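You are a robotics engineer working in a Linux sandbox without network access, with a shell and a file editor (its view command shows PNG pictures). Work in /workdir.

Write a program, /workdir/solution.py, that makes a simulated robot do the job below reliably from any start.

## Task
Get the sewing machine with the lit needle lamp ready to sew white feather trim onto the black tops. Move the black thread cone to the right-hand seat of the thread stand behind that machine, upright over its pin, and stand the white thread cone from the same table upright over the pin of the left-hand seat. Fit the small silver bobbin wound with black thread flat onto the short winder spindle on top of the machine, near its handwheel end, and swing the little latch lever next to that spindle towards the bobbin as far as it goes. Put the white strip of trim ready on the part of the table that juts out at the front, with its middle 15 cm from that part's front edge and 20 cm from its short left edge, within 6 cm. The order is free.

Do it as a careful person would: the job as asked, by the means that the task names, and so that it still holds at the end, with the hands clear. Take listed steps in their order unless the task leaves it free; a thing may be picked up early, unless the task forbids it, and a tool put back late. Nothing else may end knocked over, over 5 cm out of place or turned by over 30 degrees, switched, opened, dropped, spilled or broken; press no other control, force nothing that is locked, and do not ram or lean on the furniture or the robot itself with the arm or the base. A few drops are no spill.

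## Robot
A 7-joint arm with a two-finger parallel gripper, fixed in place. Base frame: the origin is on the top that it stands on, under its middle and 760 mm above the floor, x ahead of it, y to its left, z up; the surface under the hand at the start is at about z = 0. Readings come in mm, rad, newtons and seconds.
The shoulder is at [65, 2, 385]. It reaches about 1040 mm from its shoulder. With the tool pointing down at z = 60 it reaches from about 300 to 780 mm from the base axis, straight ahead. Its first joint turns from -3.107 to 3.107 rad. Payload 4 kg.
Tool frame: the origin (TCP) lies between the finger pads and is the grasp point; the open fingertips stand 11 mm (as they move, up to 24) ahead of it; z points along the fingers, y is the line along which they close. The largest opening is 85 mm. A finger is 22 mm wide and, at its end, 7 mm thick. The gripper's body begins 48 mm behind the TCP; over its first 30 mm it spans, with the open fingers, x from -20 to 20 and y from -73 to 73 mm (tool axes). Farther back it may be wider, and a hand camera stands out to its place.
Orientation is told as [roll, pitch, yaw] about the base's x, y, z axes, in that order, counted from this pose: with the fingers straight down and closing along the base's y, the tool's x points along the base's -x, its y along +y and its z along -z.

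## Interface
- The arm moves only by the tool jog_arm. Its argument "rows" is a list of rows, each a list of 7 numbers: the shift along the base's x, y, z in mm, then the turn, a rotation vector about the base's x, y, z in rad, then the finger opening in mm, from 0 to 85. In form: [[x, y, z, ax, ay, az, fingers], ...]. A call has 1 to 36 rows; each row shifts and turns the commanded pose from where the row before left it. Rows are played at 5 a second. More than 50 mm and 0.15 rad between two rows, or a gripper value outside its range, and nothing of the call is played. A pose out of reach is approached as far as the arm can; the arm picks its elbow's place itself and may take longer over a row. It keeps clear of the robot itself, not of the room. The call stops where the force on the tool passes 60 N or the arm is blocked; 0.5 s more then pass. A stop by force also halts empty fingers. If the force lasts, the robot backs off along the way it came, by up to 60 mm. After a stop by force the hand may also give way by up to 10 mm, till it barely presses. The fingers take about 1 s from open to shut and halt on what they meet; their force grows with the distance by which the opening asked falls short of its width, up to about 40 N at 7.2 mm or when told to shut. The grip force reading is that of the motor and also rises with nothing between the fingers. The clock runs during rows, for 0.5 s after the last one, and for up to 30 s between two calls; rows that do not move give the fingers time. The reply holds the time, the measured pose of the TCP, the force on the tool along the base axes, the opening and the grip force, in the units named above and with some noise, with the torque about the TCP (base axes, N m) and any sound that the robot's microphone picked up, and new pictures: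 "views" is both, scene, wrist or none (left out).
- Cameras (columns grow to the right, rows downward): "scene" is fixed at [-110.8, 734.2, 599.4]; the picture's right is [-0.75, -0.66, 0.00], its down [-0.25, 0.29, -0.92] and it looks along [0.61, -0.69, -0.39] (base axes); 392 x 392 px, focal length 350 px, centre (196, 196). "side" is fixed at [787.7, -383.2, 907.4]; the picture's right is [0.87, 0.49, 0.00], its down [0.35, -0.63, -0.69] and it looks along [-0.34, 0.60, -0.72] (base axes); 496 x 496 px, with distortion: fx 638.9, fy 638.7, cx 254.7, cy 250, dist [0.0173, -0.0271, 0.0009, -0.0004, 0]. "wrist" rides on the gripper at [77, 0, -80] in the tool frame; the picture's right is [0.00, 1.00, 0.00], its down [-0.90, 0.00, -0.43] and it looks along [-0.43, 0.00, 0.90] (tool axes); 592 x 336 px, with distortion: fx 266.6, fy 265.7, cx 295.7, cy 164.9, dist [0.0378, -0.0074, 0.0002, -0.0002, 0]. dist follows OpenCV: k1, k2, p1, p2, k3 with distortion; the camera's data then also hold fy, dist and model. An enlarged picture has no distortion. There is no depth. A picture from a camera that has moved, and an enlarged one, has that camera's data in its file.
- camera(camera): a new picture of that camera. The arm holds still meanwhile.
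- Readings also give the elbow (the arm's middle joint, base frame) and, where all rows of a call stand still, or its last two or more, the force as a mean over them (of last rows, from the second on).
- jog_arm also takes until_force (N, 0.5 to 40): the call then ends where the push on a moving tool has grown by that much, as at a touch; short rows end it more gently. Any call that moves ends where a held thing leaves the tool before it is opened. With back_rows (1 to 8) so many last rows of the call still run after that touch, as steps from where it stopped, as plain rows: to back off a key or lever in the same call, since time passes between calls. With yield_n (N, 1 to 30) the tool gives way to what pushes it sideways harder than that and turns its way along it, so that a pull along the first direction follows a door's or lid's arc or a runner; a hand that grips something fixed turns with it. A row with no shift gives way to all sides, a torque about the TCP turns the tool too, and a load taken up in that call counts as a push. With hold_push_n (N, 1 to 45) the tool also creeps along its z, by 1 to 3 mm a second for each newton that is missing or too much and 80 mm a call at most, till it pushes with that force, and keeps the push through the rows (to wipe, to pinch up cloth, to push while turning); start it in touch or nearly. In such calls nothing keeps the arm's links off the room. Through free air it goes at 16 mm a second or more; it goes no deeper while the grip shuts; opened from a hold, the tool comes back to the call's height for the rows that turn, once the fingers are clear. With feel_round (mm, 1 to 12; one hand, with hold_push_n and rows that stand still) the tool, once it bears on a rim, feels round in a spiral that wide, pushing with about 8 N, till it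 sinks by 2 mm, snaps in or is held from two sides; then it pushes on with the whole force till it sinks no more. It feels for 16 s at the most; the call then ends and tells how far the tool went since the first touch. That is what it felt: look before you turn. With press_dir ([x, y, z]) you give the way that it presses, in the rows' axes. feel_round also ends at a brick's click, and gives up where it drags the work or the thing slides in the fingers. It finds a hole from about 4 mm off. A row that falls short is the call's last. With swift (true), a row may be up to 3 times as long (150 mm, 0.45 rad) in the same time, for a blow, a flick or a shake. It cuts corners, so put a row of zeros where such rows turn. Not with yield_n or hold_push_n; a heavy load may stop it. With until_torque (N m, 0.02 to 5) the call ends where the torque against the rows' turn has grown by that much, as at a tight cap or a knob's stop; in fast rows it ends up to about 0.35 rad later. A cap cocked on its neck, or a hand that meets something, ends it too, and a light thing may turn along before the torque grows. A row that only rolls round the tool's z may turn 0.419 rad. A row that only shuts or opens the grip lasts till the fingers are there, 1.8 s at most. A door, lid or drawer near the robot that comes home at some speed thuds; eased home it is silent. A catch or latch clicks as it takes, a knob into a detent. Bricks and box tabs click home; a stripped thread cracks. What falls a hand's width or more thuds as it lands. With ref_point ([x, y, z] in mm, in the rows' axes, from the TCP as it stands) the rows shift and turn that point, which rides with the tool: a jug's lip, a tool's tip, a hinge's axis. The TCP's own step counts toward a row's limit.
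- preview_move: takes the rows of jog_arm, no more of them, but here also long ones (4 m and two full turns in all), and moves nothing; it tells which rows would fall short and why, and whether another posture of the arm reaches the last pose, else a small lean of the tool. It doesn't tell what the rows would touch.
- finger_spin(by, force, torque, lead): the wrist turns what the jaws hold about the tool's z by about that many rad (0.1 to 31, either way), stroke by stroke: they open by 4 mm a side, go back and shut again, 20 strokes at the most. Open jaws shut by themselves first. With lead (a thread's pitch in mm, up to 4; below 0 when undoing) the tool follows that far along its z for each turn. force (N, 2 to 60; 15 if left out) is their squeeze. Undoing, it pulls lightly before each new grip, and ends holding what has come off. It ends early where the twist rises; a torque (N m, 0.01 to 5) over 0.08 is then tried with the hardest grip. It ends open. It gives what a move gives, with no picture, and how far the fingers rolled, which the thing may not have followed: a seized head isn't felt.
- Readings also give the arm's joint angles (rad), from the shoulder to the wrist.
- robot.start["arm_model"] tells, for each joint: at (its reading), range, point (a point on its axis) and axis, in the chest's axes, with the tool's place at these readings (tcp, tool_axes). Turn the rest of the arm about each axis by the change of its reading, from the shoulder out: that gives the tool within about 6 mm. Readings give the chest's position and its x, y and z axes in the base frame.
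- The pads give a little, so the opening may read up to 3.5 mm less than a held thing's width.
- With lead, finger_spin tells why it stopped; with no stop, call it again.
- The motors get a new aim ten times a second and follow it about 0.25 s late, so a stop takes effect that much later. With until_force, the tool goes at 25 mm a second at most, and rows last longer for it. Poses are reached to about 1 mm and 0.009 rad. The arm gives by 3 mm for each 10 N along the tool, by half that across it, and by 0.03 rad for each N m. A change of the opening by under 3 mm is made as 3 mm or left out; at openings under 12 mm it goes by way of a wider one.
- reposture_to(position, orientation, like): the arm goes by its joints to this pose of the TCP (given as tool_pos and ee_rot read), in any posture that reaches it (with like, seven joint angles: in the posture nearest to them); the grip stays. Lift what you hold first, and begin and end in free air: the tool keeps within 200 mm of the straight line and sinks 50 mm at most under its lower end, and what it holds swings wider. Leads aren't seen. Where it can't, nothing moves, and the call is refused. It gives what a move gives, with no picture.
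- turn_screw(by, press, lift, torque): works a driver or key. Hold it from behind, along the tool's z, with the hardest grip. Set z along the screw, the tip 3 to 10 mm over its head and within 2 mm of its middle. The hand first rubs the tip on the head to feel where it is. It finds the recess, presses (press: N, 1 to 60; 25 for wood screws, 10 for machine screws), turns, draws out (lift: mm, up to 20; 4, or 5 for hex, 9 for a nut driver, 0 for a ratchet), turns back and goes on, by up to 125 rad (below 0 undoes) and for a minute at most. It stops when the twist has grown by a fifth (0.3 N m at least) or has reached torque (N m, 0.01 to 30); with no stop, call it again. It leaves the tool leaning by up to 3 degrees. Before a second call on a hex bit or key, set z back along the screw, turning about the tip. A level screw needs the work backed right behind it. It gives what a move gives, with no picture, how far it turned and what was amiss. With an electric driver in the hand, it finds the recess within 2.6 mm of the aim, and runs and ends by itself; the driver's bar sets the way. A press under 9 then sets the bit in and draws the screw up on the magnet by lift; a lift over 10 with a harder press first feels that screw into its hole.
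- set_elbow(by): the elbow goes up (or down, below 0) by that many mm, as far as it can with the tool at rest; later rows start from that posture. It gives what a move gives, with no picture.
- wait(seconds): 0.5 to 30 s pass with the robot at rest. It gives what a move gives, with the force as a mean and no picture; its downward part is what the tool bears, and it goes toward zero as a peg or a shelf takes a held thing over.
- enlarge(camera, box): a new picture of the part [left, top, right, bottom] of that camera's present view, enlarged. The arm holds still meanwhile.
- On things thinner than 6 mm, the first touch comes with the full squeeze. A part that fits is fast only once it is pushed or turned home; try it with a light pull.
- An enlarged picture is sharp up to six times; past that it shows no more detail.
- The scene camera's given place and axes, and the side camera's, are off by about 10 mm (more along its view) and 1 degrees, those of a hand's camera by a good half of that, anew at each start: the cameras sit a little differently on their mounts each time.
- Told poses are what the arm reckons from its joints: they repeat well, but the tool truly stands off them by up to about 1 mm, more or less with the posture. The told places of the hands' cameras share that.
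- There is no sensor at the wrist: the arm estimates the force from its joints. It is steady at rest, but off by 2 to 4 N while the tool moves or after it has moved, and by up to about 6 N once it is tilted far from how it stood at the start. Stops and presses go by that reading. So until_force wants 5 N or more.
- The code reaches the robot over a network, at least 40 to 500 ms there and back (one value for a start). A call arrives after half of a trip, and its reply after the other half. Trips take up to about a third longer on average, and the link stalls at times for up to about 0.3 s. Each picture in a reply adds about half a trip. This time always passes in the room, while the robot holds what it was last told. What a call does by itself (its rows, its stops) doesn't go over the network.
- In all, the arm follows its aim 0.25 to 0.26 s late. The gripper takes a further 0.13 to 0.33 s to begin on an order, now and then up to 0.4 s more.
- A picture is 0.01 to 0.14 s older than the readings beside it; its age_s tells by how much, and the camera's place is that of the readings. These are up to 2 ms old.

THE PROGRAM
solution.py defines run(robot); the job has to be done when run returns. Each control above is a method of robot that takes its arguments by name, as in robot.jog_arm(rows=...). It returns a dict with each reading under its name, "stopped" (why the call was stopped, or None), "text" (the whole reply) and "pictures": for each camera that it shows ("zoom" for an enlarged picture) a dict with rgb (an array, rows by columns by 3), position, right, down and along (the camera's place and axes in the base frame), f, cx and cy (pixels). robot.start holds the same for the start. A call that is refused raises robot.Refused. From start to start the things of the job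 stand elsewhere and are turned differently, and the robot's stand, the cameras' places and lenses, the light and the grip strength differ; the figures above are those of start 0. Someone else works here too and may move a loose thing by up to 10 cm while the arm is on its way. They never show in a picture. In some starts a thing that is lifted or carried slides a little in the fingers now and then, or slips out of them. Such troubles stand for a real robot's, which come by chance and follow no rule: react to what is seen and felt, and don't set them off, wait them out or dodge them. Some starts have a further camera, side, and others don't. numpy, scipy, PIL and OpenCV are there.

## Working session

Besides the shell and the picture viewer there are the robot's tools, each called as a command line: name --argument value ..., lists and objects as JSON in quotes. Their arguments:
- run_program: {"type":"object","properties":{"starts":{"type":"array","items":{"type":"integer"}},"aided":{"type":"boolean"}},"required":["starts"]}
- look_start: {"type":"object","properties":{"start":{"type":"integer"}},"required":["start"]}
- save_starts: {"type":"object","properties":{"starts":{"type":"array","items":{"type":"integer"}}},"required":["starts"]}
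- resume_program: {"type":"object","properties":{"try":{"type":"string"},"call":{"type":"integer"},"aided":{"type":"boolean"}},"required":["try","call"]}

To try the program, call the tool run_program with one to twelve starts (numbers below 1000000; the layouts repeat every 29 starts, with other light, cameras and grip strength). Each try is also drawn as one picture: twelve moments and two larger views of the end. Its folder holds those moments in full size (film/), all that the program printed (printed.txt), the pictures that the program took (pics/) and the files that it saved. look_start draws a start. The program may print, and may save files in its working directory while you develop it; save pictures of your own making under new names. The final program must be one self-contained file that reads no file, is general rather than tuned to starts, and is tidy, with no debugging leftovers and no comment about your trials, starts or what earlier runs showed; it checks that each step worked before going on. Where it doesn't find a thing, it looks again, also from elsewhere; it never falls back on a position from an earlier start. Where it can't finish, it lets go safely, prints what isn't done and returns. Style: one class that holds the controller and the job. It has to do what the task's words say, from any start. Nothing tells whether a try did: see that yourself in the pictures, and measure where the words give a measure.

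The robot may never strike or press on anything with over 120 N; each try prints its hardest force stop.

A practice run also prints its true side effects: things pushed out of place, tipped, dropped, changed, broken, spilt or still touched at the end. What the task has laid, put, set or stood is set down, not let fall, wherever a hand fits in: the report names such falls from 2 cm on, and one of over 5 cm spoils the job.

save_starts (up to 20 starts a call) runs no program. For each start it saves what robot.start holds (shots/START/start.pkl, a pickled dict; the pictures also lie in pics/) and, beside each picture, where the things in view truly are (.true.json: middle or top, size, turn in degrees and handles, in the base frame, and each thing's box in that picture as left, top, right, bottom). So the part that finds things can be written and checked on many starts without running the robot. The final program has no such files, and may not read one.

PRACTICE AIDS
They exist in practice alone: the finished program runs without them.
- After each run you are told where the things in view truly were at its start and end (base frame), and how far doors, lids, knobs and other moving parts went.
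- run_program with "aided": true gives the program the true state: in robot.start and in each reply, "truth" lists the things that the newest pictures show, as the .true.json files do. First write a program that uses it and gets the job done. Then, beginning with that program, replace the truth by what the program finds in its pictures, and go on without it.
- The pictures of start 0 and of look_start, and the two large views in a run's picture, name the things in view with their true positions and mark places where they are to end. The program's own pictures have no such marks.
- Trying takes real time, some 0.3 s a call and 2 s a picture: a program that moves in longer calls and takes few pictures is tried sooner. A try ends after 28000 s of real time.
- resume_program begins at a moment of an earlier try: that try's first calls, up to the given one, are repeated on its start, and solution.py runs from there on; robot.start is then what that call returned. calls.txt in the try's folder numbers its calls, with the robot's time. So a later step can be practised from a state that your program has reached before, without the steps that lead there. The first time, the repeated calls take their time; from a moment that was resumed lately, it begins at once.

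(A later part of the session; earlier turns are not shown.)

```bash
cd /workdir && ls && cat runs/034_start26/log.txt | head -30; cat src/a_head.py src/b_move.py
```

```text
__pycache__
dev
pics
runs
shots
solution.py
src
start0
   0.0   . __init__ __init__ [347.1, -144.2, 552.8] w 85.2     q -0.1 0.0 0.4 1.4 -0.0 1.8 -2.7
   6.1   . _run_code take_posture [390.6, 239.8, 519.8] w 85.2     q 1.5 0.7 1.9 1.3 -0.7 2.0 -3.0
   6.1 mount [0. 0. 0.] [0. 0. 0.] winder None seats {}
"""Gets the sewing machine ready: two thread cones, the bobbin, its latch and the trim.

Lengths are in mm, angles in degrees unless they are named otherwise, and places
in the robot's base frame. Everything is found with the camera on the hand.
"""
import itertools
from types import SimpleNamespace

import cv2
import numpy as np
from scipy.optimize import least_squares
from scipy.spatial.transform import Rotation

UP = np.array([0.0, 0.0, 1.0])
FLAT = np.array([1.0, 1.0, 0.0])

# The robot.
FINGERS_DOWN = np.diag([-1.0, 1.0, -1.0])
LENS_ON_TOOL = np.array([77.0, 0.0, -80.0])
LENS_AXES = np.array([[0.0, 1.0, 0.0], [-0.902, 0.0, -0.431], [-0.431, 0.0, 0.902]]).T
SHOULDER = np.array([62.0, 0.0, 385.0])
WRIST_BEHIND_TCP = 310.0
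WRIST_REACH = (305.0, 715.0)
LAST_JOINT_GAP = 12.0        # the last joint cannot bring the tool's yaw this near to the arm's own
WIDE_OPEN = 85.0
ROBOT_FOOT = 135.0           # half the width of the plate that it stands on
MOUNT_SPREAD = np.array([5.0, 5.0, 9.0, 0.008, 0.008, 0.008])
HOME, HOME_YAW = np.array([390.0, 240.0, 520.0]), -45.0
HOME_JOINTS = [0.6, 0.1, 0.0, 1.4, 0.0, 1.6, 1.8]
TRAVEL_HEIGHT = 340.0
TURNING_PLACE = np.array([450.0, 260.0, 390.0])      # every yaw is in reach here

# The things of the job.
CONE_HEIGHT = 115.0
CONE_TAPER = 0.2             # mm of width for each mm of height
TUBE_RADIUS, TUBE_HEIGHT = 14.0, 111.3      # the green tube's end, and its middle's height over the cone's foot
LYING_CONE_HEIGHT, LYING_CONE_TILT = 28.0, 97.0      # of its middle over the table, and from upright
SEAT_RADIUS, SEAT_PIN_HEIGHT = 52.0, 70.0
BOBBIN_RADIUS, BOBBIN_HEIGHT, BOBBIN_HOLE_RADIUS = 10.5, 9.0, 3.17
WINDER_RADIUS, SPINDLE_HEIGHT = 12.9, 11.0
LATCH_LENGTH, LATCH_WIDTH = 42.0, 6.5
TRIM_WIDTH = 30.0
MACHINE_FRONT, MACHINE_END = 60.0, 200.0      # the hand keeps so far in front of the winder, or to its right

# How they are handled.
CONE_LEAN, CONE_OPENING, CONE_GRIP_HEIGHT, CONE_CLEARANCE = 30.0, 82.0, 77.0, 150.0
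POLE_DETOUR = 100.0          # cones pass this far in front of the seats, clear of the stand's pole
BOBBIN_LEAN, BOBBIN_OPENING, BOBBIN_GRIP_HEIGHT = 8.0, 36.0, 4.4      # the fingertips' height over its underside
STEEP_LEAN = 27.0            # keeps the hand off the machine when the fingers work close in front of it
TRIM_OPENING = 30.0
TRIM_PLACE, TRIM_TOLERANCE = (200.0, 150.0), 30.0      # from the jutting part's left edge and from its front edge
# Views of the winder: yaw from the arm's own, lean, distance, and angle above the lens's axis.
WINDER_VIEWS = ((-69, 12, 160, 8), (-30, 26, 160, 20), (-50, 3, 280, -12), (-110, -29, 210, 21),
                (-205, -8, 290, 21), (-230, 0, 160, 21), (-250, -29, 190, -12))


def unit(vector):
    return vector / np.linalg.norm(vector, axis=-1, keepdims=True)


def heading(yaw):
    """The level unit vector (or vectors) at this yaw."""
    yaw = np.radians(yaw)
    return np.stack([np.cos(yaw), np.sin(yaw), np.zeros_like(yaw)], -1)


def yaw_of(vector):
    return float(np.degrees(np.arctan2(vector[1], vector[0])))


def wrapped(angle, period=360.0):
    return (angle + period / 2) % period - period / 2


def level_distance(a, b):
    return float(np.linalg.norm((a - b)[:2]))


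def attitude(yaw, lean=0.0):
    """The tool's axes with the fingers down, leaning so that they point towards yaw."""
    return Rotation.from_euler("ZY", [yaw, -lean], degrees=True).as_matrix() @ FINGERS_DOWN


class Job:
    """Holds the controller and does the job.

    A step that goes wrong raises RuntimeError; it is then begun again with a fresh look.
    """

    def __init__(self, robot):
        self.robot = robot
        self.held = None             # the opening with which a thing was gripped, while it is in the hand
        self.trail = []              # the poses that the held thing has come by
        self.mount = np.zeros(6)     # shift and turn of the hand camera from its told pose, in its own axes
        self.read(robot.start)
        self.opening = WIDE_OPEN     # the opening asked for
        self.yaw, self.lean = self.angles[0], -self.angles[1]      # the attitude asked for
        lens = robot.start["pictures"]["wrist"]
        self.focal, self.centre = lens["f"], np.array([lens["cx"], lens["cy"]])
        self.frame = np.array(lens["rgb"].shape[1::-1], float)
        self.corner = self.back = self.left = None    # the jutting part's front left corner, and the table's axes
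        self.facing = None           # the yaw that faces the table's back
        self.winder = None           # the middle of the winder's disc
        self.latch_at_rest = None    # the yaw of the latch before it is swung
        self.latch_force = 18.0      # N; each further push is firmer
        self.seats = {}              # the middle of each seat's top
        self.seats_seen_free = set()
        self.last_seen = {}

    # ------------------------------------------------------------------ moving

    def read(self, reply):
        """Takes in the readings of a reply, and notices a thing that has left the hand."""
        self.tcp = np.array(reply["tool_pos"], float)
        self.axes = Rotation.from_euler("xyz", reply["ee_rot"]).as_matrix() @ FINGERS_DOWN
        self.angles = np.degrees(reply["ee_rot"][::-1])
        self.joints = np.array(reply["joint angles"], float)
        joint_yaw = yaw_of(self.tcp) + np.degrees(self.joints[6]) - 180
        self.angles[0] = joint_yaw + wrapped(self.angles[0] - joint_yaw)
        self.width = max(float(reply["gripper_width"]), 0.0)
        self.stopped = reply.get("stopped")
        if self.held is not None and (self.width < 0.4 * self.held or "left the tool" in (self.stopped or "")):
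            self.held = None
            raise RuntimeError("it slipped out of the fingers")

    def tip_length(self, opening=None):
        """How far the fingertips stand ahead of the TCP."""
        opening = self.width if opening is None else opening
        return 24.0 - 13.0 * (min(opening, WIDE_OPEN) / WIDE_OPEN) ** 2.6

    def tips_at(self, spot, yaw, lean):
        """The TCP's place that puts the tips of nearly shut fingers at spot."""
        return spot - attitude(yaw, lean)[:, 2] * self.tip_length(2 * BOBBIN_RADIUS)

    @staticmethod
    def in_reach(position, yaw, lean):
        wrist = position - WRIST_BEHIND_TCP * attitude(yaw, lean)[:, 2] - SHOULDER
        return (WRIST_REACH[0] < np.linalg.norm(wrist) < WRIST_REACH[1]
                and abs(wrapped(yaw - yaw_of(wrist))) > LAST_JOINT_GAP)

    def first_in_reach(self, positions, attitudes):
        """The first of these (yaw, lean) pairs with which the hand gets to all of the positions."""
        for yaw, lean in attitudes:
            if all(self.in_reach(position, yaw, lean) for position in positions):
                return yaw, lean
        raise RuntimeError("it is out of reach")

    @staticmethod
    def over(position, height, yaw, lean):
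        """The place at this height over position, drawn in towards the robot where it is out of reach."""
        wrist = position * FLAT + UP * height - WRIST_BEHIND_TCP * attitude(yaw, lean)[:, 2] - SHOULDER
        excess = np.linalg.norm(wrist[:2]) - np.sqrt(WRIST_REACH[1] ** 2 - wrist[2] ** 2)
        return position * FLAT + UP * height - unit(wrist * FLAT) * max(excess, 0)

    def jog(self, position, yaw=None, lean=None, step=45.0, **options):
        """Goes straight to a pose, turning the way that the last joint's range allows."""
        if yaw is not None:
            self.yaw = yaw_of(position) - 180 + wrapped(yaw - yaw_of(position) + 180)
        if lean is not None:
            self.lean = lean
        while True:
            shift, turn = position - self.tcp, np.array([self.yaw, -self.lean, 0.0]) - self.angles
            count = int(max(1, np.ceil(np.linalg.norm(shift) / step), np.ceil(np.linalg.norm(turn) / 7)))
            frames = Rotation.from_euler("ZYX", np.linspace(self.angles, self.angles + turn, count + 1), degrees=True)
            rows = [[*(shift / count).tolist(), *roll.tolist(), self.opening]
                    for roll in (frames[1:] * frames[:-1].inv()).as_rotvec()[:36]]
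            begun = self.tcp, self.angles
            self.read(self.robot.jog_arm(rows=rows, **options))
            stuck = np.linalg.norm(self.tcp - begun[0]) + np.linalg.norm(self.angles - begun[1]) < 10
            if count <= 36 or self.stopped or stuck:
                return

    def move(self, position, yaw=None, lean=None, step=45.0):
        """Goes straight to a pose through free air."""
        self.jog(position, yaw, lean, step)
        if self.stopped or np.linalg.norm(self.tcp - position) > 12:
            raise RuntimeError(f"the hand did not get to {np.round(position)} ({self.stopped or 'out of reach'})")
        self.trail.append((self.tcp, self.yaw, self.lean))

    def travel(self, position, yaw, lean):
        """Goes to a pose by a way that stays above the things on the table and above the machine."""
        turn = yaw_of(position) - 180 + wrapped(yaw - yaw_of(position) + 180) - self.angles[0]
        far = level_distance(self.tcp, position) > 130 or abs(turn) > 45
        height = TRAVEL_HEIGHT if far else min(max(self.tcp[2], position[2]), TRAVEL_HEIGHT)
        if self.tcp[2] < height - 30:
            self.jog(self.over(self.tcp, height, self.yaw, self.lean))
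        if abs(turn) > 100:
            self.jog(TURNING_PLACE, self.angles[0] + turn / 2, 0.0)
        if position[2] < height - 30:
            self.jog(self.over(position, height, yaw, lean), yaw, lean)
        self.move(position, yaw, lean)

    def touch(self, position, force=6.0, step=3.0):
        """Goes slowly towards a place and tells whether it met something on the way."""
        self.jog(position, step=step, until_force=force)
        return bool(self.stopped)

    def fingers(self, opening):
        self.opening = float(opening)
        self.read(self.robot.jog_arm(rows=[[0, 0, 0, 0, 0, 0, self.opening]] * 2))

    def grasp(self, least, most):
        """Shuts the fingers on a thing whose width lies in this range."""
        self.fingers(0)
        if not least <= self.width <= most:
            raise RuntimeError(f"the fingers shut to {self.width:.1f} mm")
        self.held, self.trail = self.width, [(self.tcp, self.yaw, self.lean)]

    def release(self, opening):
        self.held = None
        self.fingers(opening)

    def brush(self, openings):
        """Opens or shuts the fingers while their tips stay lightly on the table."""
        self.opening = float(openings[-1])
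        self.read(self.robot.jog_arm(rows=[[0, 0, 0, 0, 0, 0, float(opening)] for opening in openings],
                                     hold_push_n=4, press_dir=[0, 0, -1]))

    def take_posture(self):
        """Brings the arm into the elbow-up posture from which all of the work is reached."""
        shift = HOME - self.tcp
        count = int(np.linalg.norm(shift) / 45) + 1
        self.read(self.robot.jog_arm(rows=[[*(shift / count).tolist(), 0, 0, 0, self.opening]] * count))
        self.read(self.robot.reposture_to(position=HOME.tolist(), orientation=[0, 0, float(np.radians(HOME_YAW))],
                                          like=HOME_JOINTS))
        self.yaw, self.lean = HOME_YAW, 0.0

    # ------------------------------------------------------------------ looking

    def look(self):
        return self.as_view(self.robot.camera(camera="wrist")["pictures"]["wrist"])

    def look_closely(self, target, half):
        """An enlarged picture that shows at least half mm to each side of target."""
        lens = SimpleNamespace(origin=self.tcp + self.axes @ LENS_ON_TOOL, axes=self.axes @ LENS_AXES,
                               focal=self.focal, centre=self.centre)
        rows = half * self.focal / np.linalg.norm(target - lens.origin)
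        size = self.frame / 2 * np.clip(2 * rows / self.frame[1], 1 / 6, 0.9)
        middle = np.clip(self.project(lens, target), size, self.frame - size)
        box = [int(round(edge)) for edge in (*(middle - size), *(middle + size))]
        return self.as_view(self.robot.enlarge(camera="wrist", box=box)["pictures"]["zoom"])

    def viewpoint(self, target, yaw, lean, distance, above=5.0, aside=0.0):
        """The TCP's place from which target shows so far away, so many degrees above and beside the lens's axis."""
        sight = unit(np.array([np.tan(np.radians(aside)), -np.tan(np.radians(above)), 1.0]))
        return target - attitude(yaw, lean) @ (LENS_ON_TOOL + LENS_AXES @ sight * distance)

    def look_from(self, position, yaw, lean):
        self.travel(position, yaw, lean)
        return self.look()

    def look_from_each(self, positions, leans):
        """Views from these places, facing the table's back, each with the first of the leans that is in reach."""
        views = []
        for position in positions:
            lean = next((lean for lean in leans if self.in_reach(position, self.facing, lean)), None)
            if lean is not None:
                views.append(self.look_from(position, self.facing, lean))
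        return views

    def look_down_on(self, spot, shifts=(-60, 60)):
        """Wide views of the table round spot, from high up and from places apart along the table."""
        return self.look_from_each([spot * FLAT + self.left * shift + self.back * 20 + UP * 400 for shift in shifts],
                                   (-15, 0, 15, -30))
```

```bash
cd /workdir && cat src/c_geom.py src/d_see.py
```

```text
    # ------------------------------------------------------------------ pictures and their geometry

    def as_view(self, picture):
        """A hand camera's picture without distortion, with a mask of what the fingers leave free."""
        focal = np.array([picture["f"], picture.get("fy", picture["f"])], float)
        centre = np.array([picture["cx"], picture["cy"]], float)
        rgb = np.asarray(picture["rgb"], np.float32)
        free = np.ones(rgb.shape[:2], np.float32)
        if "dist" in picture:
            lens = np.array([[focal[0], 0, centre[0]], [0, focal[1], centre[1]], [0, 0, 1]])
            rgb, free = (cv2.undistort(a, lens, np.asarray(picture["dist"], float)) for a in (rgb, free))
        for side in (-1, 1):
            inner = self.width / 2 - 1
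            corners = np.array([[x, side * (inner + y), z] for x in (-14, 14) for y, z in
                                ((0, self.tip_length() + 3), (16, self.tip_length() + 3), (0, -30), (48, -30))])
            seen = (corners - LENS_ON_TOOL) @ LENS_AXES
            outline = cv2.convexHull((seen[:, :2] / seen[:, 2:] * focal + centre).astype(np.int32))
            cv2.fillConvexPoly(free, outline, 0)
        axes = Rotation.from_matrix(np.array([picture[k] for k in ("right", "down", "along")], float).T)
        return SimpleNamespace(rgb=rgb, grey=rgb.mean(2), free=free, focal=focal, centre=centre,
                               origin=np.array(picture["position"], float), axes=axes.as_matrix())

    def lens_pose(self, view, mount=None):
        """Place and axes of the camera, corrected by how it truly sits on its mount."""
        mount = self.mount if mount is None else mount
        return view.origin + view.axes @ mount[:3], view.axes @ Rotation.from_rotvec(mount[3:]).as_matrix()

    def project(self, view, points):
        origin, axes = self.lens_pose(view)
        seen = (points - origin) @ axes
        return seen[..., :2] / np.maximum(seen[..., 2:], 1.0) * view.focal + view.centre

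    def ray(self, view, pixels, mount=None):
        origin, axes = self.lens_pose(view, mount)
        flat = (np.asarray(pixels, float) - view.centre) / view.focal
        return origin, unit(np.concatenate([flat, np.ones_like(flat[..., :1])], -1) @ axes.T)

    def on_level(self, view, pixels, height):
        """Where the rays through these pixels meet the level plane at this height."""
        origin, along = self.ray(view, pixels)
        return origin + along * (height - origin[2]) / np.minimum(along[..., 2:], -1e-3)

    def triangulate(self, sightings):
        """The point nearest to the rays of (view, pixel) pairs, and by how much they miss it at most."""
        rays = [self.ray(view, pixel) for view, pixel in sightings]
        across = [np.eye(3) - np.outer(along, along) for _, along in rays]
        point = np.linalg.lstsq(sum(across), sum(m @ origin for m, (origin, _) in zip(across, rays)), rcond=None)[0]
        return point, max(np.linalg.norm(m @ (point - origin)) for m, (origin, _) in zip(across, rays))

    def sample(self, view, points, layer=None):
        """A layer of the view (grey, if none is given) at a 2-D array of points, and which of them show."""
        pixels = self.project(view, points).astype(np.float32)
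        values = cv2.remap(view.grey if layer is None else layer, pixels, None, cv2.INTER_LINEAR,
                           borderMode=cv2.BORDER_REPLICATE)
        return values, cv2.remap(view.free, pixels, None, cv2.INTER_LINEAR) > 0.99

    @staticmethod
    def grid(centre, half, pitch):
        """A level square of points round centre; columns go along x and rows along y."""
        steps = np.arange(-half, half + pitch / 2, pitch)
        x, y = np.meshgrid(steps, steps)
        return np.asarray(centre, float) + np.stack([x, y, np.zeros_like(x)], -1)

    def ring_map(self, view, points, pitch, radii):
        """For each point of a grid, how well the edges round it follow circles of these radii (up to 1)."""
        grey, shows = self.sample(view, points)
        grey = cv2.GaussianBlur(np.log(grey + 15), (0, 0), 0.8)
        gx, gy = (cv2.Sobel(grey, cv2.CV_32F, *order) / 8 for order in ((1, 0), (0, 1)))
        weight = cv2.erode(shows.astype(np.float32), np.ones((5, 5))) / (gx * gx + gy * gy + 0.012 ** 2)
        half = int(max(radii) / pitch) + 3
        x, y = np.meshgrid(*[np.arange(-half, half + 1.0)] * 2)
        ring = sum(np.exp(-(np.hypot(x, y) - radius / pitch) ** 2) for radius in radii)
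        ring, turn = ring / ring.sum(), 2 * np.arctan2(y, x)
        return (cv2.filter2D((gx * gx - gy * gy) * weight, -1, ring * np.cos(turn), borderType=cv2.BORDER_CONSTANT)
                + cv2.filter2D(2 * gx * gy * weight, -1, ring * np.sin(turn), borderType=cv2.BORDER_CONSTANT))

    def sweep_for_rings(self, views, centre, half, pitch, heights, radii, count):
        """The level rings that all views agree on best, as (score, centre) pairs, best first."""
        points = self.grid(centre * FLAT, half, pitch)
        scores = np.array([np.min([self.ring_map(view, points + UP * height, pitch, radii) for view in views], 0)
                           for height in heights])
        best, level = scores.max(0), scores.argmax(0)
        found = []
        for _ in range(count):
            row, column = np.unravel_index(best.argmax(), best.shape)
            found.append((float(best[row, column]), points[row, column] + UP * heights[level[row, column]]))
            cv2.circle(best, (int(column), int(row)), int(1.5 * max(radii) / pitch), -1.0, -1)
        return found

    def fit_circle(self, view, centre, radius, slack, outward=0, contrast=0.05):
        """Fits a level circle to the edges within slack of the given one.

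        outward is 1 where it must get brighter outwards, -1 where darker and 0 for either.
        Gives the centre (at the given height), the radius and the share of the rim that was seen.
        """
        spokes = heading(np.arange(0.0, 360.0, 5.0))
        pixel = np.linalg.norm(centre - view.origin) / view.focal[0]
        reach = np.arange(max(radius - slack, 0.3 * radius), radius + slack, pixel / 2)
        grey, shows = self.sample(view, centre + spokes[:, None] * reach[:, None])
        grey = cv2.GaussianBlur(np.sqrt(grey / 128), (0, 0), sigmaX=2.0, sigmaY=0.01)
        slope = np.gradient(grey, axis=1) * 6
        slope = (slope * outward if outward else np.abs(slope)) * shows
        middle = slope[:, 1:-1]
        spoke, step = np.nonzero((middle > contrast) & (middle >= slope[:, :-2]) & (middle > slope[:, 2:])
                                 & shows[:, :-2] & shows[:, 2:])
        if len(spoke) < 12:
            return centre, radius, 0.0
        before, peak, after = (slope[spoke, step + k] for k in range(3))
        distance = reach[step + 1] + pixel / 4 * (before - after) / (before - 2 * peak + after)
        edges = spokes[spoke, :2] * distance[:, None]
        tolerance = max(0.7 * pixel, 0.022 * radius)
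        shifts = self.grid(np.zeros(3), slack, max(tolerance, slack / 20)).reshape(-1, 3)[:, :2]
        distances = np.linalg.norm(edges - shifts[:, None], axis=2)
        sizes = radius * np.array([0.94, 0.97, 1.0, 1.03, 1.06])
        votes = np.array([np.exp(-((distances - size) / (2 * tolerance)) ** 2) @ np.minimum(peak, 4 * contrast)
                          for size in sizes])
        size, shift = np.unravel_index(votes.argmax(), votes.shape)
        fit = least_squares(lambda c: np.append(np.linalg.norm(edges - c[:2], axis=1) - c[2], 0.2 * (c[2] - radius)),
                            [*shifts[shift], sizes[size]], loss="arctan", f_scale=tolerance)
        agreeing = np.unique(spoke[np.abs(fit.fun[:-1]) < 1.5 * tolerance])
        return centre + [*fit.x[:2], 0], float(fit.x[2]), len(agreeing) / len(spokes)

    # ------------------------------------------------------------------ what the pictures show

    def table_in(self, view):
        """The table's yaw and the front left corner of its jutting part, or None."""
        pitch = 2.5
        points = self.grid(view.origin * FLAT, 650, pitch)
        grey, shows = self.sample(view, points)
        dark = (grey < 0.55 * np.percentile(grey[shows], 75)) & shows
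        floor = cv2.morphologyEx(dark.astype(np.uint8), cv2.MORPH_OPEN, np.ones((15, 15)))
        inside = cv2.erode(shows.astype(np.uint8), np.ones((7, 7))) > 0
        rim = (cv2.dilate(floor, np.ones((3, 3))) > floor) & ~dark & inside
        smooth = cv2.GaussianBlur(floor.astype(np.float32), (0, 0), 2.5)
        inward = -np.stack([cv2.Sobel(smooth, cv2.CV_32F, 1, 0), cv2.Sobel(smooth, cv2.CV_32F, 0, 1), 0 * smooth], -1)
        spots, inward = points[rim], unit(inward[rim] + 1e-9)

        def longest_line(spots, inward, normal):
            spots = spots[inward @ normal > 0.95]
            offsets = spots @ normal
            return max((spots[np.abs(offsets - offset) < 6] for offset in offsets[::4]), key=len, default=spots)

        front = max((longest_line(spots, inward, heading(yaw)) for yaw in np.arange(-135.0, 45.0, 1.5)), key=len)
        if len(front) * pitch < 350:
            return None
        back = np.linalg.svd((front - front.mean(0))[:, :2], full_matrices=False)[2][1]
        back = np.append(back, 0) * np.sign(back @ (view.origin - front.mean(0))[:2])
        left, depth = np.cross(UP, back), (spots - front.mean(0)) @ back
        jutting = (depth > 15) & (depth < 130) & (np.abs(spots @ left - (front @ left).max()) < 60)
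        side = longest_line(spots[jutting], inward[jutting], -left)
        if len(side) * pitch < 60:
            return None
        return yaw_of(back), back * (front @ back).mean() + left * (side @ left).mean()

    def tubes_in(self, view):
        """The green card tubes that stick out of thread cones: the pixel of each, and the angle that it spans."""
        rgb = cv2.GaussianBlur(view.rgb, (0, 0), 0.7)
        white = np.median(rgb[view.grey >= np.percentile(view.grey, 70)], 0)
        red, green, blue = (rgb / white).transpose(2, 0, 1)
        greenness = green - np.maximum(red, blue)
        peak = cv2.dilate(greenness, np.ones((9, 9)))
        mask = (greenness > np.maximum(0.35 * peak, 0.035)).astype(np.uint8)
        blocked = cv2.dilate((view.free < 0.99).astype(np.uint8), np.ones((3, 3)), borderValue=1,
                             borderType=cv2.BORDER_CONSTANT)
        tubes = []
        for outline in cv2.findContours(cv2.morphologyEx(mask, cv2.MORPH_CLOSE, np.ones((3, 3))),
                                        cv2.RETR_EXTERNAL, cv2.CHAIN_APPROX_NONE)[0]:
            moments, (columns, rows) = cv2.moments(cv2.convexHull(outline)), outline[:, 0].T
            if moments["m00"] > 25 and peak[rows, columns].max() > 0.06 and not blocked[rows, columns].any():
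                pixel = np.array([moments["m10"], moments["m01"]]) / moments["m00"]
                rays = self.ray(view, outline[:, 0])[1]
                tubes.append(SimpleNamespace(pixel=pixel, angle=np.linalg.norm(rays[:, None] - rays, axis=2).max()))
        return tubes

    def colour_of(self, views, top):
        """The colour of the thread on an upright cone with its tube at top."""
        shades = []
        for view in views:
            around = heading(yaw_of(view.origin - top) + np.arange(-40.0, 41.0, 10.0))
            depths = np.arange(10.0, 50.0, 5.0)[:, None, None]
            rgb, shows = self.sample(view, top - UP * depths + around * (19 + 0.12 * depths), view.rgb)
            shades.extend(rgb[shows] / np.percentile(view.grey, 70))
        if not shades:
            return None
        shade = np.median(shades, 0)
        if shade.max() < 0.3:
            return "black"
        return "white" if shade.min() > 0.7 * shade.max() else "coloured"

    def cones_in(self, views):
        """The cones whose tubes show in two views: the tube's middle and the thread's colour."""
        cones = []
        for first, second in itertools.combinations(views, 2):
            for a, b in itertools.product(self.tubes_in(first), self.tubes_in(second)):
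                tube, miss = self.triangulate([(first, a.pixel), (second, b.pixel)])
                widths = np.array([a.angle, b.angle]) * np.linalg.norm(tube - [first.origin, second.origin], axis=1)
                if miss < 4 and np.all(np.abs(widths / (2 * TUBE_RADIUS) - 1) < 0.25):
                    cones.append(SimpleNamespace(tube=tube, colour=self.colour_of([first, second], tube)))
        return cones

    def upright_cones_in(self, views, colour):
        """The tubes of the cones of this colour that stand on the table or higher."""
        return [cone.tube for cone in self.cones_in(views)
                if cone.colour == colour and cone.tube[2] > 0.8 * TUBE_HEIGHT]

    def tube_ends_in(self, view):
        """The ends of card tubes that lie on the open table: the width and the place of each, narrowest first."""
        ends = [(tube.angle, self.on_level(view, tube.pixel, LYING_CONE_HEIGHT)) for tube in self.tubes_in(view)]
        ends = [(angle * np.linalg.norm(end - view.origin), end) for angle, end in ends if self.is_open(end, 40)]
        return sorted(ends, key=lambda end: end[0])

    def lying_cone_in(self, view):
        """A cone that lies on its side: its middle and the yaw from its tip to its foot; or None."""
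        for (narrow, tip), (wide, foot) in itertools.combinations(self.tube_ends_in(view), 2):
            if wide > 1.2 * narrow and 0.8 < level_distance(tip, foot) / CONE_HEIGHT < 1.1:
                return (tip + foot) / 2, yaw_of(foot - tip)
        return None

    def dark_spots_in(self, view, height):
        """Dark spots no larger than a bobbin on a bright surface, darkest first."""
        grey = cv2.GaussianBlur(view.grey, (0, 0), 0.8)
        size = int(1.2 * 2 * BOBBIN_RADIUS * view.focal[0] / (view.origin[2] - height)) | 1
        around = cv2.morphologyEx(grey, cv2.MORPH_CLOSE, np.ones((size, size)))
        depth = (around - grey) / np.percentile(view.grey, 70) * view.free
        count, labels, boxes, _ = cv2.connectedComponentsWithStats((depth > 0.15).astype(np.uint8))
        spots = []
        for label in range(1, count):
            if boxes[label, 2:4].max() <= 1.6 * size:
                rows, columns = np.nonzero(labels == label)
                weights = depth[rows, columns]
                pixel = np.array([columns @ weights, rows @ weights]) / weights.sum()
                spots.append((weights.max(), self.on_level(view, pixel, height)))
        return [spot for _, spot in sorted(spots, key=lambda entry: -entry[0])
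                if self.is_open(spot) and level_distance(spot, view.origin) < 280]

    def bobbin_in(self, view, guess, slack):
        """A flat bobbin near guess, or None: the middle of its top face, at guess's height and as its size tells."""
        pitch = max(0.2, np.linalg.norm(guess - view.origin) / view.focal[0])
        points = self.grid(guess, slack + BOBBIN_RADIUS + 2, pitch)
        scales = (0.9, 0.95, 1.0, 1.05, 1.1)
        holes, rims = (np.array([self.ring_map(view, points, pitch, [radius * scale]) for scale in scales])
                       for radius in (BOBBIN_HOLE_RADIUS, BOBBIN_RADIUS))
        best = np.unravel_index((holes + rims).argmax(), holes.shape)
        if holes[best] + rims[best] < 0.8 or min(holes[best], rims[best]) < 0.18:
            return None
        for radius, outward, contrast in ((BOBBIN_HOLE_RADIUS, 1, 0.015), (BOBBIN_RADIUS, 0, 0.01)):
            top, seen, share = self.fit_circle(view, points[best[1:]], radius * scales[best[0]], 1.2, outward, contrast)
            if share > 0.6:
                origin = self.lens_pose(view)[0]
                return SimpleNamespace(top=top, by_size=origin + (top - origin) * radius / seen)
        return None

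    def bobbin_edge_in(self, view, guess):
        """The band of thread of a bobbin on its edge near guess: its middle and the way of its axle; or None."""
        points = self.grid(guess * FLAT + UP * BOBBIN_RADIUS, 25, 0.4)
        grey = cv2.GaussianBlur(self.sample(view, points)[0], (0, 0), 1.5)
        seed = np.where(np.linalg.norm((points - guess) * FLAT, axis=2) < 9, grey, 255).argmin()
        darkest, ground = grey.flat[seed], np.median(grey)
        labels = cv2.connectedComponents((grey < 0.72 * darkest + 0.28 * ground).astype(np.uint8))[1]
        band = points[labels == labels.flat[seed]]
        if darkest > 0.55 * ground or len(band) < 100:
            return None
        ways = np.linalg.svd(band - band.mean(0), full_matrices=False)[2][:2]
        length, width = np.sqrt(12) * (band @ ways.T).std(0)
        return (band.mean(0), ways[1]) if 15 < length < 26 and 4.5 < width < 0.65 * length else None

    def latch_in(self, view):
        """The dark bar next to the winder: its free end, which points to the front, and its direction; or None."""
        pitch = 0.5
        points = self.grid(self.winder + UP * SPINDLE_HEIGHT, 65, pitch)
        grey, shows = self.sample(view, points)
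        shade = np.where(shows, np.clip(grey / np.median(grey[shows]), 0.5, 1.0), 1.0).astype(np.float32)
        near = np.abs(np.linalg.norm(points - points.mean((0, 1)), axis=2) - 30) < 15
        offsets = self.grid(np.zeros(3), LATCH_LENGTH / 2 + 6, pitch)
        bars = []
        for way in heading(self.facing + 180 + np.arange(-50.0, 51.0)):
            beyond = np.maximum(np.abs(offsets @ way) - LATCH_LENGTH / 2,
                                np.abs(offsets @ np.cross(UP, way)) - LATCH_WIDTH / 2)
            bar, margin = beyond < 0, (beyond > 0.5) & (beyond < 3.5)
            contrast = cv2.filter2D(shade, -1, margin / margin.sum() - bar / bar.sum()) * near
            middle = points[np.unravel_index(contrast.argmax(), contrast.shape)]
            bars.append((contrast.max(), middle + way * LATCH_LENGTH / 2, way))
        contrast, end, way = max(bars, key=lambda bar: bar[0])
        return (end, way) if contrast > 0.12 else None

    def trim_in(self, view):
        """The white strip on the open table: its middle, its yaw and its length; or None."""
        pitch = 2.0
        points = self.grid(view.origin * FLAT, min(2.2 * view.origin[2], 520), pitch)
        blue, shows = self.sample(view, points, view.rgb[..., 2])
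        blue = cv2.GaussianBlur(blue, (0, 0), 1.0)
        shows &= self.is_open(points, 45)
        if not shows.any():
            return None
        table = np.median(blue[shows])
        bright = shows & (cv2.erode(blue, np.ones((3, 3))) > 0.6 * table)
        ground = cv2.morphologyEx(np.where(bright, blue, 255).astype(np.float32), cv2.MORPH_OPEN,
                                  cv2.getStructuringElement(cv2.MORPH_ELLIPSE, (27, 27)))
        gain = bright * blue / np.minimum(ground, table * 1.12)
        white = cv2.morphologyEx((gain > 1.1).astype(np.uint8), cv2.MORPH_OPEN, np.ones((7, 7)))
        count, labels = cv2.connectedComponents(cv2.dilate(white, np.ones((9, 9))))
        strips = []
        for label in range(1, count):
            part = (labels == label) & (white > 0)
            spots = points[part]
            way = np.linalg.svd(spots - spots.mean(0), full_matrices=False)[2][0]
            along = spots @ way
            length = np.ptp(along)
            near = spots[np.abs(along - along.min() - length / 2) < 35]
            if 130 < length < 300 and 0.65 < len(spots) * pitch ** 2 / length / TRIM_WIDTH < 1.5 and len(near):
                strips.append(SimpleNamespace(middle=near.mean(0), yaw=yaw_of(way), length=length,
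                                              whiteness=float(np.median(gain[part]))))
        strips = [strip for strip in strips if self.is_open(strip.middle)]
        return max(strips, key=lambda strip: strip.length * (strip.whiteness - 1), default=None)

    def is_open(self, points, margin=0.0):
        """Which points lie on the open table: in front of the machine, or beside its handwheel end."""
        ahead, beside = (self.winder - points) @ self.back, (self.winder - points) @ self.left
        return (((points - self.corner) @ self.back > 5) & ((points - self.corner) @ self.left < 150)
                & (ahead + margin > np.where(beside > MACHINE_END, 0, MACHINE_FRONT))
                & (np.abs(points[..., :2]).max(-1) > ROBOT_FOOT - margin) & (points[..., 0] > 0))

    def on_table(self, from_left, from_front, height=0.0):
        """The point so far from the jutting part's left edge and from its front edge."""
        return self.corner - self.left * from_left + self.back * from_front + UP * height
```

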